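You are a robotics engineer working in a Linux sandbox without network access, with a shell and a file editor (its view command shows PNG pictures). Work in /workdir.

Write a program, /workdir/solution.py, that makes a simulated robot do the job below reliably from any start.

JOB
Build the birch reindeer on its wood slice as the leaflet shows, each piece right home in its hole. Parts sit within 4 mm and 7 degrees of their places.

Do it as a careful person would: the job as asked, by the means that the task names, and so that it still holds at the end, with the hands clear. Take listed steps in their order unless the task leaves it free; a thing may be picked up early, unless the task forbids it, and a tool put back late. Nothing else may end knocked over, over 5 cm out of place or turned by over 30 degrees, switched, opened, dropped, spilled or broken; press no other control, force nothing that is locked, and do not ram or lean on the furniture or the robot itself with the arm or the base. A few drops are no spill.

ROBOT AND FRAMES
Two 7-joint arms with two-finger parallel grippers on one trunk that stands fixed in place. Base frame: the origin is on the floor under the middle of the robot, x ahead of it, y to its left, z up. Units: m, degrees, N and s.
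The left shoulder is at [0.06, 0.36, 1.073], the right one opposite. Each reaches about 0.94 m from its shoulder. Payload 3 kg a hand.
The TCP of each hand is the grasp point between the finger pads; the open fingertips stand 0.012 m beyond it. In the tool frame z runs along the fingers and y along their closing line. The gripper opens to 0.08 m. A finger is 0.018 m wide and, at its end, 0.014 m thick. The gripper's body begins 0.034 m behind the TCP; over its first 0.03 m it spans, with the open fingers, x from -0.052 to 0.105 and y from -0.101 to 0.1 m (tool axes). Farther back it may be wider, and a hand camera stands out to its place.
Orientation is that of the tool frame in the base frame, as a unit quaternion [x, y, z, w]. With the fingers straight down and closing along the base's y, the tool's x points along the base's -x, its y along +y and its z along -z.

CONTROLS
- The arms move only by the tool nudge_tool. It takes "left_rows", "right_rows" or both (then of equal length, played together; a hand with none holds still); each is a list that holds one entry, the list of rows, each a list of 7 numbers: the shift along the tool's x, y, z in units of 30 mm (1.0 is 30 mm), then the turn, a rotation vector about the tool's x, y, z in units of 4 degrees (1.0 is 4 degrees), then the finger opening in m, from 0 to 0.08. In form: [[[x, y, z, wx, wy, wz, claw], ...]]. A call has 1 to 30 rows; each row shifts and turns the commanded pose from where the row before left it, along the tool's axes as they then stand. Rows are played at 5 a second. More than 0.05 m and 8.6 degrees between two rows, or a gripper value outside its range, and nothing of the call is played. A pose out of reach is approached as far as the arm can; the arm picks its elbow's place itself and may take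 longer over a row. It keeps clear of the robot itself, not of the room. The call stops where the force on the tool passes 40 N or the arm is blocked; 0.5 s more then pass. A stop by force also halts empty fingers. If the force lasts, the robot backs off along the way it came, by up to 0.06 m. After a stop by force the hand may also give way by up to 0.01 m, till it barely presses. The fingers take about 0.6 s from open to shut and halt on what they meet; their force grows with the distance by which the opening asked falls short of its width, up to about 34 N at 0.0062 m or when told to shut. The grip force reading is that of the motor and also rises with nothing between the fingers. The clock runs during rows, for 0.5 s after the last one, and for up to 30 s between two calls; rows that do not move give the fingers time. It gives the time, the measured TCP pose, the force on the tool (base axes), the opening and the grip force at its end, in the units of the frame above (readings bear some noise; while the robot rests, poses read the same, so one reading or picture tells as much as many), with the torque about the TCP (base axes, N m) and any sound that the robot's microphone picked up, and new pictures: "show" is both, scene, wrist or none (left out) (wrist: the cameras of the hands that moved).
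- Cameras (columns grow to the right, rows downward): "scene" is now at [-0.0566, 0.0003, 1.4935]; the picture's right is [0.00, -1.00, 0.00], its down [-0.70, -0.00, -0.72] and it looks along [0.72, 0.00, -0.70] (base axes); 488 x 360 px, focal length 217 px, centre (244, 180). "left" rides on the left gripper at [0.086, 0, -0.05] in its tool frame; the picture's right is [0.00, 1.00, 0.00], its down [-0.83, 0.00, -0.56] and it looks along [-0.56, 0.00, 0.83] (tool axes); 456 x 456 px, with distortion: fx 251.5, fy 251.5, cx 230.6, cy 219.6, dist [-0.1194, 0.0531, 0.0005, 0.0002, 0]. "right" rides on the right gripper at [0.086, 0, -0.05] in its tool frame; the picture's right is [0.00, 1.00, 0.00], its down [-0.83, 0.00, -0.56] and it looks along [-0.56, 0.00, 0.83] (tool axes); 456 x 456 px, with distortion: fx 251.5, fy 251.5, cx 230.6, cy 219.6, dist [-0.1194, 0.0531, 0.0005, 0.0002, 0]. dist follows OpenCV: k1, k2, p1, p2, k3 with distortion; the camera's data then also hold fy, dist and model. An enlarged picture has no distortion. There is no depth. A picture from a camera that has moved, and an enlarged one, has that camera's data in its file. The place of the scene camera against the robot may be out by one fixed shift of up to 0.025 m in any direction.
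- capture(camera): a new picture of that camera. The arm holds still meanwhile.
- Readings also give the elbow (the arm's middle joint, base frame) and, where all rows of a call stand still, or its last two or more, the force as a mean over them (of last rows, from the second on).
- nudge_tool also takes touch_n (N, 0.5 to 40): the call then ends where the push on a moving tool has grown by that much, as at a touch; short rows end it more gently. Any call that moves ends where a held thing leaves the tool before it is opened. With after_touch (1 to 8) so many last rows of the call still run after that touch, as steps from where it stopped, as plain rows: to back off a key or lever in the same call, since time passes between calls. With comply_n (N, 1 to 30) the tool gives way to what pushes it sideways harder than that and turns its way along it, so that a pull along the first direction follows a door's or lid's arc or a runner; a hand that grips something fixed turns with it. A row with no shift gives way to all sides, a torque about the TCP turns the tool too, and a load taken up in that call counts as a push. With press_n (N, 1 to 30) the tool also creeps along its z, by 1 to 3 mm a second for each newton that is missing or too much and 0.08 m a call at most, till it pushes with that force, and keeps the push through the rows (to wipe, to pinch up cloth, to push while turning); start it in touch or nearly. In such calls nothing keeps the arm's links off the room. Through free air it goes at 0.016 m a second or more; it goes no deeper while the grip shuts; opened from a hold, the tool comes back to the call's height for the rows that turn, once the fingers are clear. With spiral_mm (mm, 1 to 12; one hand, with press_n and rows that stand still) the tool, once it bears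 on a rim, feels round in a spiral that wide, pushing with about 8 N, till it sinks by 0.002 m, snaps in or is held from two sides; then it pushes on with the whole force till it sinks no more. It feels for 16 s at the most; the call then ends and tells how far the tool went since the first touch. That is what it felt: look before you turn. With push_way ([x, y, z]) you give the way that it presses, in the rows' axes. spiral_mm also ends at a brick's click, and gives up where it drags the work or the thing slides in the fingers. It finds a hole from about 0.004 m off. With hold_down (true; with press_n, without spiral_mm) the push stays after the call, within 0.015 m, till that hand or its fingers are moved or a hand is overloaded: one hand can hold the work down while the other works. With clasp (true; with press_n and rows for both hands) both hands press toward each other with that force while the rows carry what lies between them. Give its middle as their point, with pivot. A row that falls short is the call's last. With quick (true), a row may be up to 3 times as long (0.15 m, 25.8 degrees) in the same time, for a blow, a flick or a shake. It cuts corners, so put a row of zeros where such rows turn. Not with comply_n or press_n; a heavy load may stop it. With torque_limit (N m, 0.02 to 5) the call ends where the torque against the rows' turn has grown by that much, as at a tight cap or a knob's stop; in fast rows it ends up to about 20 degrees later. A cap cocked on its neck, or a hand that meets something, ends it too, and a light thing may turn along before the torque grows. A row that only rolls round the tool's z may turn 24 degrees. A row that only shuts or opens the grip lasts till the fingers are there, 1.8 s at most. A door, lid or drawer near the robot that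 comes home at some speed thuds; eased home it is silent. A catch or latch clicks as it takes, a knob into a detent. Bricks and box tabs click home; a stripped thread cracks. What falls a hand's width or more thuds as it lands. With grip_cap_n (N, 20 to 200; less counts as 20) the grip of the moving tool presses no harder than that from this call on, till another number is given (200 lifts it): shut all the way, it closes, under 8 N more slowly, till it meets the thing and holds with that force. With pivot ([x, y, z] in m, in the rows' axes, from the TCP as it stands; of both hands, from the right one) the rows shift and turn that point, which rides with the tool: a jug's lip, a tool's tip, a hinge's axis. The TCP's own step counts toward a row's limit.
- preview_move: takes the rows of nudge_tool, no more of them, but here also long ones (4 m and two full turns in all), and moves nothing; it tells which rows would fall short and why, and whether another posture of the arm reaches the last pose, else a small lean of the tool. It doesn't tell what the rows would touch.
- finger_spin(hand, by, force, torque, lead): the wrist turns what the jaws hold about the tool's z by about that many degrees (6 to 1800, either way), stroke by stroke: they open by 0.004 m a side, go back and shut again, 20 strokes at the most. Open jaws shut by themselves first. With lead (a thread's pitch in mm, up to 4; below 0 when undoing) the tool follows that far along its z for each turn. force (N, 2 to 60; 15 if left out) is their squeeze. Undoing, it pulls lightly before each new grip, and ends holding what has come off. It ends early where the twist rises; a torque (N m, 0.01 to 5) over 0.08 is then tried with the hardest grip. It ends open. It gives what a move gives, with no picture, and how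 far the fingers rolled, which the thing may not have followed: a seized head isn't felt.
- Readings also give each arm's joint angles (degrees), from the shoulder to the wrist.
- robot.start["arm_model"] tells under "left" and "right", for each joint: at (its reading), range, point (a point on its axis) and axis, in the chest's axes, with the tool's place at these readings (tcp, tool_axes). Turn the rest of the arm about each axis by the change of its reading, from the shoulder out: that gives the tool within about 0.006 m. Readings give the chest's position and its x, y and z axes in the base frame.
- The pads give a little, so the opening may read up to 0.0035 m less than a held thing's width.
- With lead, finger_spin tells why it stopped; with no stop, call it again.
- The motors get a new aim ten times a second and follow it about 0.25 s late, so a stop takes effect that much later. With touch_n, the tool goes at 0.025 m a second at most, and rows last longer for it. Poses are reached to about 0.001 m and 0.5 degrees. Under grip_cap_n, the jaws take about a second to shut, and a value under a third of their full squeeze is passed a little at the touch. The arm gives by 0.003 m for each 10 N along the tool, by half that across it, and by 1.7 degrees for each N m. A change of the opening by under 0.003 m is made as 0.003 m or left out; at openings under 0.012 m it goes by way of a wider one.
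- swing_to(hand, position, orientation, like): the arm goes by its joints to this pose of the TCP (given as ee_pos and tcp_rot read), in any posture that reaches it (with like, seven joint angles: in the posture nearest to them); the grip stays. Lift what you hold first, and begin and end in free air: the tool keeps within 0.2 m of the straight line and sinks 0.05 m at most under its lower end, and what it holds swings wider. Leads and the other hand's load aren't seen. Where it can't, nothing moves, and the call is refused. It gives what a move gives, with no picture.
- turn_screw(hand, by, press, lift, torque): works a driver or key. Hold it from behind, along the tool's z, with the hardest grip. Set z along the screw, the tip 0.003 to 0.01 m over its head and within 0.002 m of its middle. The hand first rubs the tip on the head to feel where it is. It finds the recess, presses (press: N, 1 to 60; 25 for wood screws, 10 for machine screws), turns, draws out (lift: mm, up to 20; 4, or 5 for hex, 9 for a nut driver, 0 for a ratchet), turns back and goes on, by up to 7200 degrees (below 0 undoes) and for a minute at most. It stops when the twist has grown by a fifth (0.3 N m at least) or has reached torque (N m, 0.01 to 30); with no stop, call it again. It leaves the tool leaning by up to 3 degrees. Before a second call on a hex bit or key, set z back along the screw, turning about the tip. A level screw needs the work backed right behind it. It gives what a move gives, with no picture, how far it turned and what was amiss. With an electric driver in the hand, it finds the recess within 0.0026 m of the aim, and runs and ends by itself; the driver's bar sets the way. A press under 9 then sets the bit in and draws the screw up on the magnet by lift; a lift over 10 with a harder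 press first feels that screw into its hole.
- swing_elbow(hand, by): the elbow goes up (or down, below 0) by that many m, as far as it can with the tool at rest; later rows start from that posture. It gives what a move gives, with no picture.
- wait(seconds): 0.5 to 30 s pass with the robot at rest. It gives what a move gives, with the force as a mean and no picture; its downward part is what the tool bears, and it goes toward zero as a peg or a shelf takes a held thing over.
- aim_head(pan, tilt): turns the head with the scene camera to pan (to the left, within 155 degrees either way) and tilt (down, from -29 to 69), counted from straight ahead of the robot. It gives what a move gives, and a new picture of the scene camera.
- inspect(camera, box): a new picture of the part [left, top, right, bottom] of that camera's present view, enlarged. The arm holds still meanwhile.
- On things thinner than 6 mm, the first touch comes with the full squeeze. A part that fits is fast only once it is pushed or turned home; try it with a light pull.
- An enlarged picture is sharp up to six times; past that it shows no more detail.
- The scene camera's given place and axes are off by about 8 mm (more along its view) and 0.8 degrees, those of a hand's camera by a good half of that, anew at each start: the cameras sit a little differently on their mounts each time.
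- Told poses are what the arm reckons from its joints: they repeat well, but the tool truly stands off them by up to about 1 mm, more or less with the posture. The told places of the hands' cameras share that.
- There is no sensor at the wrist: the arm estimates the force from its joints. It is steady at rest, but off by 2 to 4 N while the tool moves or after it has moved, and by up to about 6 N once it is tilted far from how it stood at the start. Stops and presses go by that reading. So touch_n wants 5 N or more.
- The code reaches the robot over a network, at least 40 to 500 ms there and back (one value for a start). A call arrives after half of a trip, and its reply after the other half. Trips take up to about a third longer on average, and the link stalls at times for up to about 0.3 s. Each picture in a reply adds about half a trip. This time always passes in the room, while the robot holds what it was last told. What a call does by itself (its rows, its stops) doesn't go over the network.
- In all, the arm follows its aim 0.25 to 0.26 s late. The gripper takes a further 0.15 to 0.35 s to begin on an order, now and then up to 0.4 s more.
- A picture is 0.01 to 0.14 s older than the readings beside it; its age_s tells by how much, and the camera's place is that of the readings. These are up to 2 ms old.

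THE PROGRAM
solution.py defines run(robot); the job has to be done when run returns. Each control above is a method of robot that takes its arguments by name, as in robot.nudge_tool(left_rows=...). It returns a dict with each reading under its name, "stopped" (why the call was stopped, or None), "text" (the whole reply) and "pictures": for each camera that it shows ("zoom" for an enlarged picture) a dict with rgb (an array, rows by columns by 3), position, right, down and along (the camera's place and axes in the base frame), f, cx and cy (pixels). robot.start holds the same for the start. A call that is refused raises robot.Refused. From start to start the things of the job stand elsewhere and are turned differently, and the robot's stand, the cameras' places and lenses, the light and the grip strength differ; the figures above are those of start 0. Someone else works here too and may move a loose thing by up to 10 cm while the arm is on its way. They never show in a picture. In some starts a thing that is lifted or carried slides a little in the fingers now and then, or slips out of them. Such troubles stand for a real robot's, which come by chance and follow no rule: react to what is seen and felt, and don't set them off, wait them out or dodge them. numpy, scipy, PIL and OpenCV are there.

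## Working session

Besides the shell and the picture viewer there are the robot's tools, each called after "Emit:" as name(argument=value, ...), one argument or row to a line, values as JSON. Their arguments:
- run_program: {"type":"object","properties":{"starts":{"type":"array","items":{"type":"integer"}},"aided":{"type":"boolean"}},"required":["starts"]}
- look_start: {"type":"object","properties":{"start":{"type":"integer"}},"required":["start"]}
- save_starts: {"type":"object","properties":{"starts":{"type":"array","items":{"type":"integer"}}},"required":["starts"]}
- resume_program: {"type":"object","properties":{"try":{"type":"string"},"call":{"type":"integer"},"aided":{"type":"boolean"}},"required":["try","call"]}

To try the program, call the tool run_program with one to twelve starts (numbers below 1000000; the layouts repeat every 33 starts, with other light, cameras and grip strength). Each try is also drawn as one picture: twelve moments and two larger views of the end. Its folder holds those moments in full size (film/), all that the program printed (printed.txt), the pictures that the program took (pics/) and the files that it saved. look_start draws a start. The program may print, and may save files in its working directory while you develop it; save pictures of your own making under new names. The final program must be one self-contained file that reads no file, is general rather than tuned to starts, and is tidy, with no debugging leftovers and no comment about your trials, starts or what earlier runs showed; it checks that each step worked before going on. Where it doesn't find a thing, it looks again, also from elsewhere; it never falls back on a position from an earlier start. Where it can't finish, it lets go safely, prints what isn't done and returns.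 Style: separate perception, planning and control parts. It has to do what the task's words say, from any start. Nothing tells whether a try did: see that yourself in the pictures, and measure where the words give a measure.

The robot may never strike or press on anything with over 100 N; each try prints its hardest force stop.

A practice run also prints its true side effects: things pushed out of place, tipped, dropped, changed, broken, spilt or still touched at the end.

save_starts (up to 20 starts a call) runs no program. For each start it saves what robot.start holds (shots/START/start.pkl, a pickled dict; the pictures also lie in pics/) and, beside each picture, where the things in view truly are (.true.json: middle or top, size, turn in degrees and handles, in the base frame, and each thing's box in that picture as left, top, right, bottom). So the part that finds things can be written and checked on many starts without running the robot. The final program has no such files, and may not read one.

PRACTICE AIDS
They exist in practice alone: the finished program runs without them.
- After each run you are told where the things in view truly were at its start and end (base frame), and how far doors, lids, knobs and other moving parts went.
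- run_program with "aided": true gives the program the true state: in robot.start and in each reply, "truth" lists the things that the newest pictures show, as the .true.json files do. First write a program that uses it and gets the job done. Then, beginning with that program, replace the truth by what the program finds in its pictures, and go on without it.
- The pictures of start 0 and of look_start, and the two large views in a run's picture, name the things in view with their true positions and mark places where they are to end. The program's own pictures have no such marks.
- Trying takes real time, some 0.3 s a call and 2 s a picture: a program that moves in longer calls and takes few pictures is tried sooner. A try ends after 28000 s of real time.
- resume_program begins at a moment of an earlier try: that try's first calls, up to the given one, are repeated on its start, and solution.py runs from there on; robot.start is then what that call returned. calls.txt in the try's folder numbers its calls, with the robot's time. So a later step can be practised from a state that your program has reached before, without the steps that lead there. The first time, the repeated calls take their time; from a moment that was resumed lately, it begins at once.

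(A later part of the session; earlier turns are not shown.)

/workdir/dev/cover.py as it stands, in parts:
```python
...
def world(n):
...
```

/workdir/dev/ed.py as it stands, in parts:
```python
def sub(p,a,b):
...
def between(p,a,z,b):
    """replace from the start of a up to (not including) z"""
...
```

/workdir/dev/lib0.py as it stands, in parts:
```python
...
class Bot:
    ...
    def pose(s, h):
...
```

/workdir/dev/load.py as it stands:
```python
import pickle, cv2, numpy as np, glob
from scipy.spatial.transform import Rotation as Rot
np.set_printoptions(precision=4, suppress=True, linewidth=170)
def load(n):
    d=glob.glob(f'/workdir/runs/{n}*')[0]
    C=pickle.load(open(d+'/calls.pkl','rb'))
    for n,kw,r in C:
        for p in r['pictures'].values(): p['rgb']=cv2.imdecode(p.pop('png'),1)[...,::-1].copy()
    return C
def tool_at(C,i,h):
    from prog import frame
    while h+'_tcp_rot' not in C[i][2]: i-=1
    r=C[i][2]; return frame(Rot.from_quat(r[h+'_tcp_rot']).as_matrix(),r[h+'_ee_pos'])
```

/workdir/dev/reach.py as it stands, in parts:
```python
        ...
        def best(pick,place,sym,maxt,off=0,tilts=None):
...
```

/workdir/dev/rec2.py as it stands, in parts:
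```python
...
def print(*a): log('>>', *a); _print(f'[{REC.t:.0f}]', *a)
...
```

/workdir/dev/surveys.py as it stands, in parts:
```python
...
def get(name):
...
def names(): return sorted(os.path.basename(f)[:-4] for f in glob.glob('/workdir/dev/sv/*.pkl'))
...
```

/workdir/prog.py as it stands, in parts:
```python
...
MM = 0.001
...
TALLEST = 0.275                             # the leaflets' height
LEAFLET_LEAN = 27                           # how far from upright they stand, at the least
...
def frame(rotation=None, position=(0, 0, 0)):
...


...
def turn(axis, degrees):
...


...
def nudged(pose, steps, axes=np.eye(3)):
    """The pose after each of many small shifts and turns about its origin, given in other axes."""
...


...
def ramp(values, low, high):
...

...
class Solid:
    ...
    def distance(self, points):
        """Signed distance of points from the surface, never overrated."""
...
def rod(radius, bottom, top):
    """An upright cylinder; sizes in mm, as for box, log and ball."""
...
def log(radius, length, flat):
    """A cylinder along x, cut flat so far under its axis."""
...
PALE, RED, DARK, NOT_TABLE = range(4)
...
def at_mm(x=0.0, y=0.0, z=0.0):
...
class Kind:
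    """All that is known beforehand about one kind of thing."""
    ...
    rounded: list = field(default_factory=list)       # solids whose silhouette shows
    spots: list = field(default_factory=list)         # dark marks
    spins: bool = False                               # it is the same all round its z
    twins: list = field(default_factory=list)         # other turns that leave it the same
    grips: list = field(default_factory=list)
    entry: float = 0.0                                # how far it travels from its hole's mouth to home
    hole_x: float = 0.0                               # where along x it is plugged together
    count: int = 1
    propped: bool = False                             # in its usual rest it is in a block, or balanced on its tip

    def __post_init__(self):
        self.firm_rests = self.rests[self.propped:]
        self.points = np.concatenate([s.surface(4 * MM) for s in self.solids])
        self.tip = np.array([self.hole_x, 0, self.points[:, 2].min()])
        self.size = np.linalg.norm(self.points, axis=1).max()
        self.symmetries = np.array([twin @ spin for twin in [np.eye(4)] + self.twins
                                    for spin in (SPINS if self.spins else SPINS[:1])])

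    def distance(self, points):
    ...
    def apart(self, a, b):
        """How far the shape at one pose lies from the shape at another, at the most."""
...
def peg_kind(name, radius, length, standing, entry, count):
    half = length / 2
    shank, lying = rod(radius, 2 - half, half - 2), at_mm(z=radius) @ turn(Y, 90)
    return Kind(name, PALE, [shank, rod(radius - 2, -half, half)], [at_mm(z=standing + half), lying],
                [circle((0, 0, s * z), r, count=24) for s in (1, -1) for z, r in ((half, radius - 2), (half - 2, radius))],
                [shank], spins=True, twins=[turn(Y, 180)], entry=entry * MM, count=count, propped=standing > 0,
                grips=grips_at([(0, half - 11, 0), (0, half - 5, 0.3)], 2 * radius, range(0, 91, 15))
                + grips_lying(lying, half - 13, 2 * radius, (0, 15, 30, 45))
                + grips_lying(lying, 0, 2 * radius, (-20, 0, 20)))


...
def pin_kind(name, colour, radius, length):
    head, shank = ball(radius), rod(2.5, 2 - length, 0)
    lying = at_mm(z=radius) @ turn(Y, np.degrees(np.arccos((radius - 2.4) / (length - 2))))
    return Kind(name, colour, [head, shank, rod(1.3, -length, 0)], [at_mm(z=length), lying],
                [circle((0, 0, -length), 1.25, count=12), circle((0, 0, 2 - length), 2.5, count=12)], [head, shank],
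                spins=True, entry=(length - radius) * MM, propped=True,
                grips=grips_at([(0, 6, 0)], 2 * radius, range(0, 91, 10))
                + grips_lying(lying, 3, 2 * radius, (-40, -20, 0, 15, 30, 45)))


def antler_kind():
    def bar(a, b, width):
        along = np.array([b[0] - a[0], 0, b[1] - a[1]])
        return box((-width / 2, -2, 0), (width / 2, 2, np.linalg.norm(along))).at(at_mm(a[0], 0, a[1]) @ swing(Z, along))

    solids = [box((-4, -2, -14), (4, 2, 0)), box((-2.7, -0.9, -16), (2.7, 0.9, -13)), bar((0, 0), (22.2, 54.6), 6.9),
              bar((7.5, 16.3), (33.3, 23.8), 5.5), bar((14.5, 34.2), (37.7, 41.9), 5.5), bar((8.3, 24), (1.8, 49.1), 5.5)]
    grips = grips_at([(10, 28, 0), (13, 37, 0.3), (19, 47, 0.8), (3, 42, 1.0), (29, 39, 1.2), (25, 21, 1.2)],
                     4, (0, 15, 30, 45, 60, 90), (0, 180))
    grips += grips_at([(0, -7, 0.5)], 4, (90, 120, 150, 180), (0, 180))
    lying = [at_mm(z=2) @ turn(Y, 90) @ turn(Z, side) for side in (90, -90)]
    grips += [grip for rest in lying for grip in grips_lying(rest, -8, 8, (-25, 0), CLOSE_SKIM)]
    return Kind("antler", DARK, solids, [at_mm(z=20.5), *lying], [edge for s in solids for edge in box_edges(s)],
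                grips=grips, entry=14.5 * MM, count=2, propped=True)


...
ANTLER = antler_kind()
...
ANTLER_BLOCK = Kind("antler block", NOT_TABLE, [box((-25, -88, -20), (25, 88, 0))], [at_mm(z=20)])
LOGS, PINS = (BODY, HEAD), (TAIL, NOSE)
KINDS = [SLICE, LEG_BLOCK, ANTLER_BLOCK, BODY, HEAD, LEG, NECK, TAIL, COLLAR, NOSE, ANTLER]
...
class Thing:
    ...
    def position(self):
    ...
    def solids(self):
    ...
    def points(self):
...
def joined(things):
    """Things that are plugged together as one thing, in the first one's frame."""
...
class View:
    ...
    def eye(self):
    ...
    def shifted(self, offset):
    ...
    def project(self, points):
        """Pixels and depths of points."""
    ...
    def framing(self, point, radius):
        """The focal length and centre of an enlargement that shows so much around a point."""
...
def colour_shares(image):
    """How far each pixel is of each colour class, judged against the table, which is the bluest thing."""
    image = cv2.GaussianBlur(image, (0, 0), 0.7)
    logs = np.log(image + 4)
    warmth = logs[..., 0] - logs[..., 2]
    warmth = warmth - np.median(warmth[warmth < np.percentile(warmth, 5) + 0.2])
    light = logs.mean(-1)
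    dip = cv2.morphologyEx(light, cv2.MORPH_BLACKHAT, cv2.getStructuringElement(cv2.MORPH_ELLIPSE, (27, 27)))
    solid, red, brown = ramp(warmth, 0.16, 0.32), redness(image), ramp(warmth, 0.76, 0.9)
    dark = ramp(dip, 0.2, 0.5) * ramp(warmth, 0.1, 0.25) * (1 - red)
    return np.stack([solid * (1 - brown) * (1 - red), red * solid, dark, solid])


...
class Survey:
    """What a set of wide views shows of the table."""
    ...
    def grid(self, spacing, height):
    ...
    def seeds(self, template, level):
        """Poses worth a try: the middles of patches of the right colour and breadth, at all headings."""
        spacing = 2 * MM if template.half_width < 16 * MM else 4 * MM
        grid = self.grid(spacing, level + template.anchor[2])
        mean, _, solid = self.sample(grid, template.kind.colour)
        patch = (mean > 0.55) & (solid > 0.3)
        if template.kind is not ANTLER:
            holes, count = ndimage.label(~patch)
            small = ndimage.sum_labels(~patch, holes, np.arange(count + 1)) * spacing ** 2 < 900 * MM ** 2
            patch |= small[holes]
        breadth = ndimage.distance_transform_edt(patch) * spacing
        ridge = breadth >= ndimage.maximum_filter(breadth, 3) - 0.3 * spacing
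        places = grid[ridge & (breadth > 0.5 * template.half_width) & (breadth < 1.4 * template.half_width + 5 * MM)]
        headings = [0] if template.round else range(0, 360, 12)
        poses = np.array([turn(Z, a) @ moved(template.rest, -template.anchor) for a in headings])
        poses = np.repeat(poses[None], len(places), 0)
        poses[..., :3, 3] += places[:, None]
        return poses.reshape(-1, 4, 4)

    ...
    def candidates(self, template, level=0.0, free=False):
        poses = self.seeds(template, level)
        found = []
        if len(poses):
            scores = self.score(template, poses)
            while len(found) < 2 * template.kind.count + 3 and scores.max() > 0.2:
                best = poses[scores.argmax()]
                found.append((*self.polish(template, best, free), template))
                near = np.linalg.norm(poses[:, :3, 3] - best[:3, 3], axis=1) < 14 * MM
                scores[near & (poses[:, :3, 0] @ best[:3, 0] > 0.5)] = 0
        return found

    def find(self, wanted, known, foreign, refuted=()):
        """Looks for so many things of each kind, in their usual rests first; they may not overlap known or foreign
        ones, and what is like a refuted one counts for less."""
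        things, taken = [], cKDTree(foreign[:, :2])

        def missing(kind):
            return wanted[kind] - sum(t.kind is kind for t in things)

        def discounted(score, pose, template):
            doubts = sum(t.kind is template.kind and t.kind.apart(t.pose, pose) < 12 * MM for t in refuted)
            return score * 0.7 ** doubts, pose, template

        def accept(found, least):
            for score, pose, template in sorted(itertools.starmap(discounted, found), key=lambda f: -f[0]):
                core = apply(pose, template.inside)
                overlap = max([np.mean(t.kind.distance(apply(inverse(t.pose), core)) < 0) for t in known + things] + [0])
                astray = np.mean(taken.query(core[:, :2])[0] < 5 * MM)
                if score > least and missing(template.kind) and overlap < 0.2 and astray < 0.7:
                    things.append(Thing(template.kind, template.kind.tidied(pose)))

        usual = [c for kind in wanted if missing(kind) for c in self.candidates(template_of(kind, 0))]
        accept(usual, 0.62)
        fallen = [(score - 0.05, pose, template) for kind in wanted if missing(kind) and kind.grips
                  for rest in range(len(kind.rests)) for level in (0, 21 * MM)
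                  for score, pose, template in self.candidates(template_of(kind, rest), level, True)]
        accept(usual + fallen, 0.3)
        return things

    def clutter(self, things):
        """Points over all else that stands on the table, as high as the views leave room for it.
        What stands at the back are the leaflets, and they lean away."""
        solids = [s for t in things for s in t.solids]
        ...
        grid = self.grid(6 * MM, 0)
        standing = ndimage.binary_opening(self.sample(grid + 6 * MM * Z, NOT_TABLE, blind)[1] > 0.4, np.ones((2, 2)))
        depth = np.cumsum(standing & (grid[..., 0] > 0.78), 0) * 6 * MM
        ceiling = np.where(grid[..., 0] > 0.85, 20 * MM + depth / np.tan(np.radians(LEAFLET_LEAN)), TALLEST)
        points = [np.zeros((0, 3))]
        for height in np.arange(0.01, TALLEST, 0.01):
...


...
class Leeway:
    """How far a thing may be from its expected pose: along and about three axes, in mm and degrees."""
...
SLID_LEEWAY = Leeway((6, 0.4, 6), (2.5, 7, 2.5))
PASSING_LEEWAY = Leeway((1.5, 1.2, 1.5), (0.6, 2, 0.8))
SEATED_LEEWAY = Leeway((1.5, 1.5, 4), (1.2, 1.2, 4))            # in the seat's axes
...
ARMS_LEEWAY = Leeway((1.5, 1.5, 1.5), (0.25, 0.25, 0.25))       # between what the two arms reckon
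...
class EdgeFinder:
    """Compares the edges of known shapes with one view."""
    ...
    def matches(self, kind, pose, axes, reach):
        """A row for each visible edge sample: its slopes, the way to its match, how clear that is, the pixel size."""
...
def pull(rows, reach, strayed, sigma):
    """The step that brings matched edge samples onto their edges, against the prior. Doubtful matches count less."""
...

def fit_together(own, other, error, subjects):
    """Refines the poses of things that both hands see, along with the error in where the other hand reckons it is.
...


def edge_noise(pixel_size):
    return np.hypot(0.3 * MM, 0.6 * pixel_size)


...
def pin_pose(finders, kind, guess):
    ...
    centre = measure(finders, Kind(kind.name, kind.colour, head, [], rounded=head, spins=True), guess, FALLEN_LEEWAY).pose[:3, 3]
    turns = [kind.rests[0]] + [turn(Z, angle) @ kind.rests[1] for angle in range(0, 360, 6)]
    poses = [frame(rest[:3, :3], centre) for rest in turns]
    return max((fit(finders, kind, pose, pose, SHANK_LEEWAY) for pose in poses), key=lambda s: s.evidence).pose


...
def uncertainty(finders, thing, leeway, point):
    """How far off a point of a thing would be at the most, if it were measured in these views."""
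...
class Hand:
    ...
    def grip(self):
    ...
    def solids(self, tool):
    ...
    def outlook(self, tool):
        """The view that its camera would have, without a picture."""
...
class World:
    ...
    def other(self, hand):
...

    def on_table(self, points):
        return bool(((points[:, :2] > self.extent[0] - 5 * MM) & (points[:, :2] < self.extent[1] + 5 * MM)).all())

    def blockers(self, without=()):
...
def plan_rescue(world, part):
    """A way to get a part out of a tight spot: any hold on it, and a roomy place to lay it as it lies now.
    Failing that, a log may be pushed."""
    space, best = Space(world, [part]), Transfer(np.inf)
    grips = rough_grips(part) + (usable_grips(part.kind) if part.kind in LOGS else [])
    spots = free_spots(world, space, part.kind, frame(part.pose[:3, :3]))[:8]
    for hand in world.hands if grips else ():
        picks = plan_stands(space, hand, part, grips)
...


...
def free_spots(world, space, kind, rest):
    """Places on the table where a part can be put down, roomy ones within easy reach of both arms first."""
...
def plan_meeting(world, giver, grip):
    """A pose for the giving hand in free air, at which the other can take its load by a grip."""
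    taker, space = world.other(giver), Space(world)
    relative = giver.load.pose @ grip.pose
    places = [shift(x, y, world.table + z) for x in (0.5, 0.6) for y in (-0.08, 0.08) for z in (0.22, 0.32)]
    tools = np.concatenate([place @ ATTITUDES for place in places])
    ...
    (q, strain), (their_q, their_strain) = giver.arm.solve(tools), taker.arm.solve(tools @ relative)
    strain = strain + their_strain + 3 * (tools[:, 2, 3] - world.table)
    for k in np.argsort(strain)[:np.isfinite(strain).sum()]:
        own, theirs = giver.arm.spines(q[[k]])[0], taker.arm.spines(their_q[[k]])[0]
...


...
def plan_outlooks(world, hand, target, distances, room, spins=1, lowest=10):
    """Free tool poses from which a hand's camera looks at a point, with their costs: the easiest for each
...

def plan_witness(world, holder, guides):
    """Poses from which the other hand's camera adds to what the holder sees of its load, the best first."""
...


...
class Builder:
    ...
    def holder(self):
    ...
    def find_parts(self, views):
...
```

```bash
cd /workdir && export OMP_NUM_THREADS=1 && cat > dev/tsv.py <<'EOF'
"""tsv.py [names]: runs find_parts on recorded surveys; prints differences from the record and antler candidates."""
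import sys,time; sys.path.insert(0,'/workdir/dev')
from surveys import *
cands=[]
_c=Survey.candidates
def c(s,t,*a):
    r=_c(s,t,*a); cands.extend(r); return r
Survey.candidates=c
V='-v' in sys.argv
for name in [n for n in names() if any(a in n for a in sys.argv[1:] if a!='-v') or len(sys.argv)<=1+V]:
    b,views,things=get(name); w=b.world; cands.clear(); t0=time.time(); b.find_parts(views)
    old=[(n,p) for n,p in things][len(w.reindeer):]; new=[(t.kind.name,t.pose) for t in w.loose]
    same=lambda a,b: a[0]==b[0] and np.linalg.norm(a[1][:3,3]-b[1][:3,3])<0.008
    f=lambda a: f"{a[0]}{(a[1][:3,3]*1e3).round().astype(int)}"+('' if a[1][2,2]>.99 else '!')
    miss=[k.name for k in KINDS if sum(t.kind is k for t in w.things())<k.count]
    print(name,len(views),f'{time.time()-t0:.0f}s','LOST',[f(a) for a in old if not any(same(a,x) for x in new)],'NEW',[f(a) for a in new if not any(same(a,x) for x in old)],'MISSING',miss)
    if V:
        for kinds in ((ANTLER,),(ANTLER_BLOCK,)):
            out=[]
            for s,p,t in sorted([x for x in cands if x[2].kind in kinds],key=lambda x:-x[0]):
                if all(np.linalg.norm(p[:3,3]-q[:3,3])>0.025 for _,q in out): out.append((s,p))
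            print('     ',' '.join(f"{s:.2f}{(p[:3,3]*1e3).round().astype(int)}"+('' if p[2,2]>.9 else '!') for s,p in out[:5 if ANTLER in kinds else 2]))
EOF
(python dev/tsv.py -v 031 > /tmp/a.txt &) ; python dev/tsv.py -v 025 028 > /tmp/b.txt; cat /tmp/a.txt /tmp/b.txt
```

```text
031_start101_0 10 7s LOST [] NEW [] MISSING []
      0.95[ 709 -187  760] 0.91[ 713 -144  760] 0.75[610 491 760] 0.74[682 499 760] 0.69[717 504 760]
      0.97[ 716 -117  759] 0.79[ 579 -120  759]
031_start101_1 10 7s LOST [] NEW [] MISSING []
      0.96[ 710 -188  760] 0.90[ 713 -143  760] 0.74[852 520 760] 0.73[686 490 760] 0.73[609 493 760]
      0.98[ 716 -117  759] 0.80[686 511 759]
031_start101_2 10 8s LOST [] NEW [] MISSING []
      0.96[ 710 -188  760] 0.91[ 714 -143  760] 0.73[685 490 760] 0.72[605 499 760] 0.71[853 519 760]
      0.97[ 716 -117  759] 0.80[685 512 759]
031_start102_0 10 7s LOST [] NEW [] MISSING []
      0.89[ 702 -158  760] 0.83[ 710 -201  760] 0.75[607 493 760] 0.73[677 502 760] 0.71[839 528 760]
      0.94[ 701 -132  760] 0.76[591 -76 760]
031_start105_0 10 5s LOST [] NEW [] MISSING []
      0.93[ 745 -292  761] 0.91[ 755 -247  761] 0.73[ 789 -255  761] 0.73[ 782 -297  761] 0.72[762 396 761]
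      0.96[ 760 -221  760] 0.76[ 629 -249  760]
031_start106_0 10 5s LOST [] NEW [] MISSING []
      0.94[ 740 -242  760] 0.94[ 740 -196  760] 0.74[755 477 760] 0.71[834 475 760] 0.70[660 442 760]
      0.96[ 740 -170  759]
031_start107_0 10 5s LOST ['antler[783 422 760]'] NEW ['antler[689 425 760]'] MISSING []
      0.85[ 716 -270  760] 0.76[689 425 760] 0.76[ 713 -314  760] 0.75[783 422 760] 0.72[789 395 760]
      0.97[ 717 -243  760] 0.77[ 586 -186  760]
031_start107_1 10 4s LOST [] NEW [] MISSING []
      0.75[ 713 -315  760] 0.74[839 425 760] 0.72[715 416 760] 0.71[688 424 760] 0.71[789 392 760]
      0.97[ 715 -243  760] 0.77[790 411 760]
031_start115_0 10 6s LOST ['antler block[746 -57 760]'] NEW [] MISSING ['antler block']
      0.92[748 -83 760] 0.88[ 754 -127  760] 0.73[811 575 760] 0.72[957 196 760] 0.67[721 561 760]
      0.75[853 -74 760]
031_start115_1 10 10s LOST [] NEW [] MISSING ['antler block']
      0.93[747 -83 760] 0.88[ 753 -128  760] 0.69[956 199 760] 0.68[958 167 760] 0.68[810 573 760]
      0.76[657 -86 760] 0.75[651 -59 760]
031_start115_2 10 4s LOST [] NEW [] MISSING []
      0.93[747 -84 760] 0.88[ 753 -128  760] 0.71[811 576 760] 0.67[956 200 760] 0.67[890 535 760]
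      0.98[745 -56 760] 0.78[737 562 760]
031_start115_3 10 4s LOST [] NEW [] MISSING []
      0.71[811 575 760] 0.69[722 561 760] 0.69[958 168 760] 0.68[655 570 760] 0.67[955 200 760]
      0.99[745 -56 760] 0.77[737 562 760]
025_start82_0 10 7s LOST [] NEW [] MISSING []
      0.93[ 754 -127  760] 0.93[749 -85 760] 0.71[810 575 760] 0.70[957 197 760] 0.70[783 -77 760]
      0.96[745 -57 760] 0.74[853 -72 760]
025_start82_1 10 6s LOST [] NEW [] MISSING []
      0.92[ 754 -128  760] 0.92[748 -85 760] 0.70[783 -77 760] 0.70[647 560 760] 0.68[957 169 760]
      0.98[746 -56 760] 0.75[853 -72 760]
025_start82_2 10 6s LOST [] NEW [] MISSING []
      0.93[749 -84 760] 0.93[ 754 -128  760] 0.71[783 -77 760] 0.70[958 197 760] 0.69[811 575 760]
      0.98[746 -56 760] 0.74[852 -67 760]
025_start90_0 10 7s LOST [] NEW [] MISSING []
      0.89[ 693 -320  760] 0.88[ 685 -275  760] 0.76[ 720 -268  760] 0.74[841 376 760] 0.70[761 371 760]
      0.92[ 681 -249  759] 0.77[ 597 -244  759]
025_start94_0 10 6s LOST [] NEW [] MISSING []
      0.89[ 855 -264  760] 0.85[ 858 -308  760] 0.75[656 423 760] 0.75[763 394 760] 0.73[892 426 760]
      0.93[ 857 -238  760] 0.77[ 660 -265  760]
025_start94_1 10 6s LOST [] NEW [] MISSING []
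      0.91[ 857 -264  760] 0.85[ 857 -309  760] 0.73[763 395 760] 0.72[836 424 760] 0.71[892 426 760]
      0.94[ 856 -238  760] 0.76[738 407 760]
025_start94_2 10 5s LOST [] NEW [] MISSING []
      0.88[ 855 -262  760] 0.82[ 858 -308  760] 0.71[892 426 760] 0.71[842 416 760] 0.68[764 416 760]
      0.93[ 857 -236  760] 0.76[738 408 760]
025_start95_0 10 6s LOST [] NEW [] MISSING []
      0.90[ 739 -148  760] 0.90[ 740 -192  760] 0.71[655 499 760] 0.69[807 514 760] 0.67[830 489 760]
      0.92[ 740 -120  759]
028_start70_0 10 6s LOST [] NEW [] MISSING []
      0.90[ 792 -108  760] 0.89[ 775 -150  760] 0.70[811 576 760] 0.67[954 205 760] 0.65[956 171 760]
      0.99[805 -85 759] 0.76[620 -30 759]
028_start75_0 10 6s LOST [] NEW [] MISSING []
      0.92[ 743 -118  760] 0.89[ 735 -161  760] 0.71[646 558 760] 0.69[888 572 760] 0.69[724 564 760]
      0.95[749 -91 760]
028_start75_1 10 4s LOST [] NEW [] MISSING []
      0.90[ 743 -118  760] 0.89[ 736 -162  760] 0.74[648 559 760] 0.70[723 563 760] 0.69[888 572 760]
      0.96[749 -92 760]
028_start79_0 10 6s LOST [] NEW [] MISSING []
      0.86[ 737 -181  760] 0.83[ 745 -138  760] 0.73[659 491 760] 0.69[945 139 760] 0.68[919 126 760]
      0.99[ 752 -110  759]
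028_start82_0 10 6s LOST [] NEW [] MISSING []
      0.92[749 -84 760] 0.92[ 753 -128  760] 0.70[647 560 760] 0.69[933 182 760] 0.69[954 166 760]
      0.98[746 -57 760] 0.73[855 -83 760]
028_start82_1 10 2s LOST [] NEW [] MISSING []
      
      0.96[746 -57 760] 0.77[735 562 760]
028_start82_2 10 2s LOST [] NEW [] MISSING []
      
      0.95[746 -58 760] 0.78[738 563 760]
028_start93_0 10 5s LOST [] NEW [] MISSING []
      0.91[ 775 -294  760] 0.90[ 778 -250  760] 0.73[733 395 760] 0.72[863 426 760] 0.71[944 428 760]
      0.93[ 780 -224  760] 0.78[ 677 -271  760]
028_start93_1 10 2s LOST [] NEW [] MISSING []
      
      0.93[ 779 -224  760] 0.75[785 407 760]
028_start93_2 10 2s LOST [] NEW [] MISSING []
      
      0.93[ 779 -224  760] 0.75[785 407 760]
```

```bash
cd /workdir && export OMP_NUM_THREADS=1 && cat > /tmp/t.py <<'EOF'
import sys; sys.path.insert(0,'/workdir/dev')
from surveys import *
b,views,things=get('031_start115_3'); T=[]
def parts(image):
    image = cv2.GaussianBlur(image, (0, 0), 0.7); logs = np.log(image + 4); warmth = logs[..., 0] - logs[..., 2]
    bluest=warmth < np.percentile(warmth, 5) + 0.2
    warmth = warmth - np.median(warmth[bluest]); light = logs.mean(-1)
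    dip = cv2.morphologyEx(light, cv2.MORPH_BLACKHAT, cv2.getStructuringElement(cv2.MORPH_ELLIPSE, (27, 27)))
    return warmth,light-np.median(light[bluest]),dip
for v in (views[4],views[6],views[8]):
    wa,li,dip=parts(v.image); sh=colour_shares(v.image); c,_=v.project(np.array([0.741,-0.159,0.742])); u,vv=c.astype(int); sl=(slice(max(0,vv-45),vv+45),slice(max(0,u-45),u+45))
    m=(wa[sl]>0.4)&(li[sl]<0.2); print('warm',np.percentile(wa[sl][m],[10,50,90]),'light',np.percentile(li[sl][m],[10,50,90]),'dip',np.percentile(dip[sl][m],[10,50,90]),'red',np.percentile(sh[RED][sl][m],[10,50,90]))
    T.append(np.vstack([v.image.astype('u1')[...,::-1],cv2.cvtColor((sh[DARK]*255).astype('u1'),cv2.COLOR_GRAY2BGR)]))
cv2.imwrite('/tmp/w.png',np.hstack(T))
EOF
python /tmp/t.py
```

```text
warm [0.67 1.   1.06] light [-0.84 -0.19  0.14] dip [0.   0.07 0.51] red [0. 0. 0.]
warm [0.54 0.92 0.99] light [-0.68  0.04  0.18] dip [0.04 0.16 0.64] red [0. 0. 0.]
warm [0.5  0.75 0.95] light [-0.61 -0.23  0.17] dip [0.01 0.13 0.37] red [0. 0. 0.]
```

View /tmp/w.png

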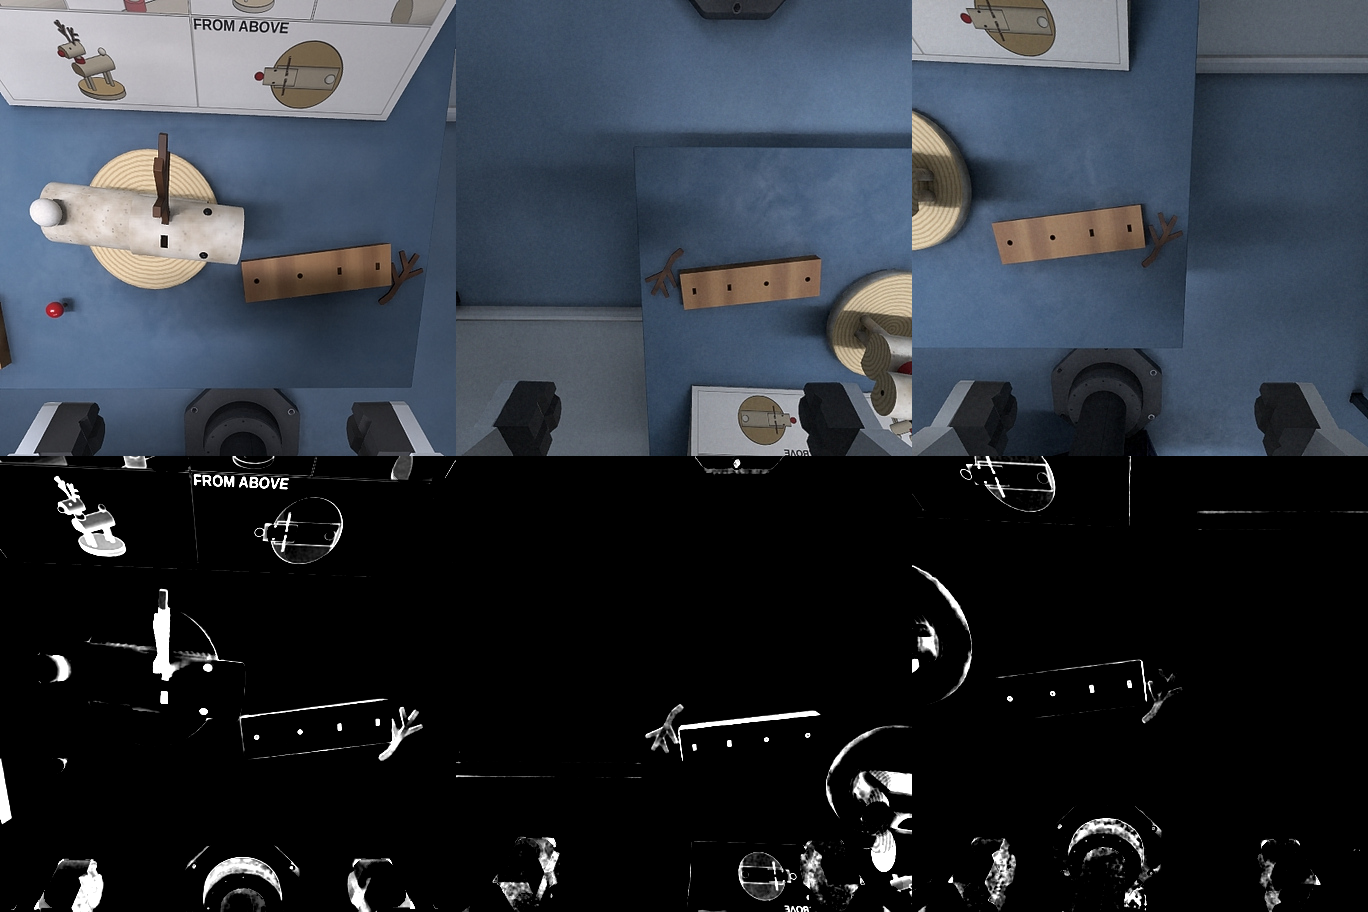

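```bash
cd /workdir && export OMP_NUM_THREADS=1 && cp -r src /tmp/src_ctx7 && cat dev/ed.py && cat > /tmp/e.py <<'EOF'
import sys; sys.path.insert(0,'/workdir/dev')
from ed import *
# ---- models
sub('mod','''    propped: bool = False                             # in its usual rest it is in a block, or balanced on its tip
''','''    propped: int = 0                                  # in so many of the first rests it is in a block, or balanced
''')
sub('mod','count=count, propped=standing > 0,','count=count, propped=int(standing > 0),')
sub('mod','''    return Kind(name, colour, [head, shank, rod(1.3, -length, 0)], [at_mm(z=length), lying],
''','''    return Kind(name, colour, [head, shank, rod(1.3, -length, 0)], [at_mm(z=length), at_mm(z=radius) @ turn(Y, 180), lying],
''')
sub('mod','entry=(length - radius) * MM, propped=True,','entry=(length - radius) * MM, propped=2,')
sub('mod','count=2, propped=True)','count=2, propped=1)')
# ---- perception
sub('per','''    dark = ramp(dip, 0.2, 0.5) * ramp(warmth, 0.1, 0.25) * (1 - red)
''','''    dark = ramp(dip + 0.15 * ramp(warmth, 0.4, 0.7), 0.2, 0.5) * ramp(warmth, 0.1, 0.25) * (1 - red)
''')
sub('per','''        headings = [0] if template.round else range(0, 360, 12)
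''','''        headings = [0] if template.round else range(0, 360, 12) if template.kind.grips else range(0, 180, 6)
''')
sub('per','''poses[:, :3, 3] - best[:3, 3], axis=1) < 14 * MM
''','''poses[:, :3, 3] - best[:3, 3], axis=1) < max(14 * MM, template.half_width)
''')
between('per','    def find(self, wanted, known, foreign, refuted=()):','        def accept(found, least):','''    def find(self, wanted, known, foreign, refuted=(), expected=lambda points: True):
        """Looks for so many things of each kind, in their usual rests first; they may not overlap known or foreign
        ones. What is like a refuted one, or lies where none is expected, counts for less."""
        things, taken = [], cKDTree(foreign[:, :2])

        def missing(kind):
            return wanted[kind] - sum(t.kind is kind for t in things)

        def discounted(score, pose, template):
            thing = Thing(template.kind, pose)
            doubts = sum(t.kind is thing.kind and t.kind.apart(t.pose, pose) < 12 * MM for t in refuted)
            doubts += 2 * (not expected(thing.position[None]))
            if thing.kind is ANTLER and template.rest is ANTLER.rests[0]:
                doubts += 2 * (not any(t.kind is ANTLER_BLOCK and t.solids[0].distance(thing.tip) < 0 for t in things))
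            return score * 0.7 ** doubts, pose, template

''')
sub('per','''        accept(usual, 0.62)
''','''        for least in (0.8, 0.62, 0.62):
            accept(usual, least)
''')
sub('per','''        ceiling = np.where(grid[..., 0] > 0.85, 20 * MM + depth / np.tan(np.radians(LEAFLET_LEAN)), TALLEST)
''','''        leaning = ndimage.binary_propagation(standing & (grid[..., 0] > 0.85), mask=standing & (grid[..., 0] > 0.8))
        ceiling = np.where(leaning, 20 * MM + depth / np.tan(np.radians(LEAFLET_LEAN)), TALLEST)
''')
sub('per','(grid[..., 0] > 0.78), 0) * 6 * MM','(grid[..., 0] > 0.74), 0) * 6 * MM')
# ---- edges
sub('edg','''    turns = [kind.rests[0]] + [turn(Z, angle) @ kind.rests[1] for angle in range(0, 360, 6)]
''','''    turns = kind.rests[:2] + [turn(Z, angle) @ kind.rests[2] for angle in range(0, 360, 6)]
''')
sub('edg','PASSING_LEEWAY = Leeway((1.5, 1.2, 1.5), (0.6, 2, 0.8))','PASSING_LEEWAY = Leeway((0.8, 1.2, 0.8), (0.6, 0.7, 0.8))')
between('edg','def fit_together(','def edge_noise(','''def fit_together(own, errors, subjects):
    """Refines the poses of things that both hands see, along with the error, for each of the other hand's views, in
    where that hand reckons it is. Each subject is a thing, its leeway, and what may hide it. Gives poses and errors."""
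    poses, others, errors = [thing.pose for thing, _, _ in subjects], list(errors), np.array(list(errors.values()))
    sigma = np.concatenate([leeway.sigma for _, leeway, _ in subjects] + [ARMS_LEEWAY.sigma[:3] / 2] * len(others))
    for reach in np.array((1.1, 1.1, 0.7, 0.5, 0.5)) * MM:
        views, blocks = [own] + [view.shifted(error) for view, error in zip(others, errors)], []
        for (k, (thing, leeway, blockers)), (j, view) in itertools.product(enumerate(subjects), enumerate(views)):
            rows = EdgeFinder(view, blockers).matches(thing.kind, poses[k], leeway.axes, reach)
            blocks.append(np.c_[np.kron(np.eye(len(subjects))[k], rows[:, :6]),
                                np.kron(np.eye(len(views))[j, 1:], -rows[:, :3] @ leeway.axes.T), rows[:, 6:]])
        strayed = [leeway.strayed(thing.pose, pose) for (thing, leeway, _), pose in zip(subjects, poses)]
        step = pull(np.concatenate(blocks), reach, np.concatenate(strayed + list(errors)), sigma)
        poses = [nudged(poses[k], step[None, 6 * k:6 * k + 6], leeway.axes)[0] for k, (_, leeway, _) in enumerate(subjects)]
        errors = errors + step[6 * len(subjects):].reshape(-1, 3)
    return poses, dict(zip(others, errors))


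''')
# ---- planning
sub('pla','''    def on_table(self, points):
        return bool(((points[:, :2] > self.extent[0] - 5 * MM) & (points[:, :2] < self.extent[1] + 5 * MM)).all())
''','''    def on_table(self, points, margin=5 * MM):
        return bool(((points[:, :2] > self.extent[0] - margin) & (points[:, :2] < self.extent[1] + margin)).all())

    def may_lie_at(self, points):
        return self.extent is None or self.on_table(points, 0.1)
''')
sub('pla','''    """A way to get a part out of a tight spot: any hold on it, and a roomy place to lay it as it lies now.
    Failing that, a log may be pushed."""
''','''    """A way to get a part out of a tight spot: any hold on it, and a roomy place to lay it as it lies now; a pin
    that stands on its ball is left leaning, to fall over. Failing that, a log may be pushed."""
''')
sub('pla','''    spots = free_spots(world, space, part.kind, frame(part.pose[:3, :3]))[:8]
''','''    tip_over = turn(Y, 30 * (part.kind in PINS and part.pose[2, 2] < -0.9))
    spots = free_spots(world, space, part.kind, tip_over @ frame(part.pose[:3, :3]))[:8]
''')
sub('pla','''    """A pose for the giving hand in free air, at which the other can take its load by a grip."""
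''','''    """A pose for the giving hand in free air, over the table if that can be, at which the other can take its load
    by a grip."""
''')
sub('pla','for x in (0.5, 0.6) for y in (-0.08, 0.08) for z in (0.22, 0.32)]','for x in (0.5, 0.57, 0.64) for y in (-0.08, 0.08, 0.2) for z in (0.22, 0.32)]')
sub('pla','''    strain = strain + their_strain + 3 * (tools[:, 2, 3] - world.table)
''','''    strain += their_strain + 3 * (tools[:, 2, 3] - world.table) + 2 * (tools[:, 0, 3] < world.extent[0, 0] + 0.02)
''')
between('pla','def plan_witness(',None,'''def plan_witness(world, holder, guides, earlier):
    """Poses from which the other hand's camera adds to what the holder's own and earlier views show of its load,
    and also sees some guides; the best first."""
    witness, held, guide = world.other(holder), holder.held, joined(guides) if guides else None
    known = [EdgeFinder(view, world.blockers()) for view in (holder.outlook(holder.tool), *earlier)]
    in_the_way, stands = holder.solids(holder.tool), plan_outlooks(world, witness, held.tip, (0.2, 0.27, 0.36), 60 * MM)
    for stand in stands:
        view = witness.outlook(stand.tool)
        view.focal, view.centre = view.framing(held.tip, 60 * MM)
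        doubt = uncertainty(known + [EdgeFinder(view, world.blockers() + in_the_way)], held, holder.load_leeway, held.tip)
        if guide:
            finder = EdgeFinder(view, world.blockers(guides) + in_the_way + held.solids)
            doubt += 0.25 * uncertainty([finder], guide, ARMS_LEEWAY, held.tip)
        stand.cost = 0.4 * stand.cost + doubt / (0.15 * MM)
    return [stand.tool for stand in sorted(stands, key=lambda s: s.cost)]
''')
EOF
```

```text
def sub(p,a,b):
    p='/workdir/'+({'head':'src/00_head.py','geo':'src/10_geometry.py','mod':'src/20_models.py','per':'src/30_perception.py','edg':'src/35_edges.py','pla':'src/40_planning.py','con':'src/50_control.py','job':'src/60_job.py','rec':'dev/rec2.py'}.get(p,p))
    s=open(p).read(); assert s.count(a)==1,(p,a,s.count(a)); open(p,'w').write(s.replace(a,b))
def between(p,a,z,b):
    """replace from the start of a up to (not including) z"""
    p='/workdir/'+({'head':'src/00_head.py','geo':'src/10_geometry.py','mod':'src/20_models.py','per':'src/30_perception.py','edg':'src/35_edges.py','pla':'src/40_planning.py','con':'src/50_control.py','job':'src/60_job.py','rec':'dev/rec2.py'}.get(p,p))
    s=open(p).read(); assert s.count(a)==1,(p,a,s.count(a)); i=s.index(a); j=s.index(z,i+len(a)) if z else len(s); open(p,'w').write(s[:i]+b+s[j:])
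```

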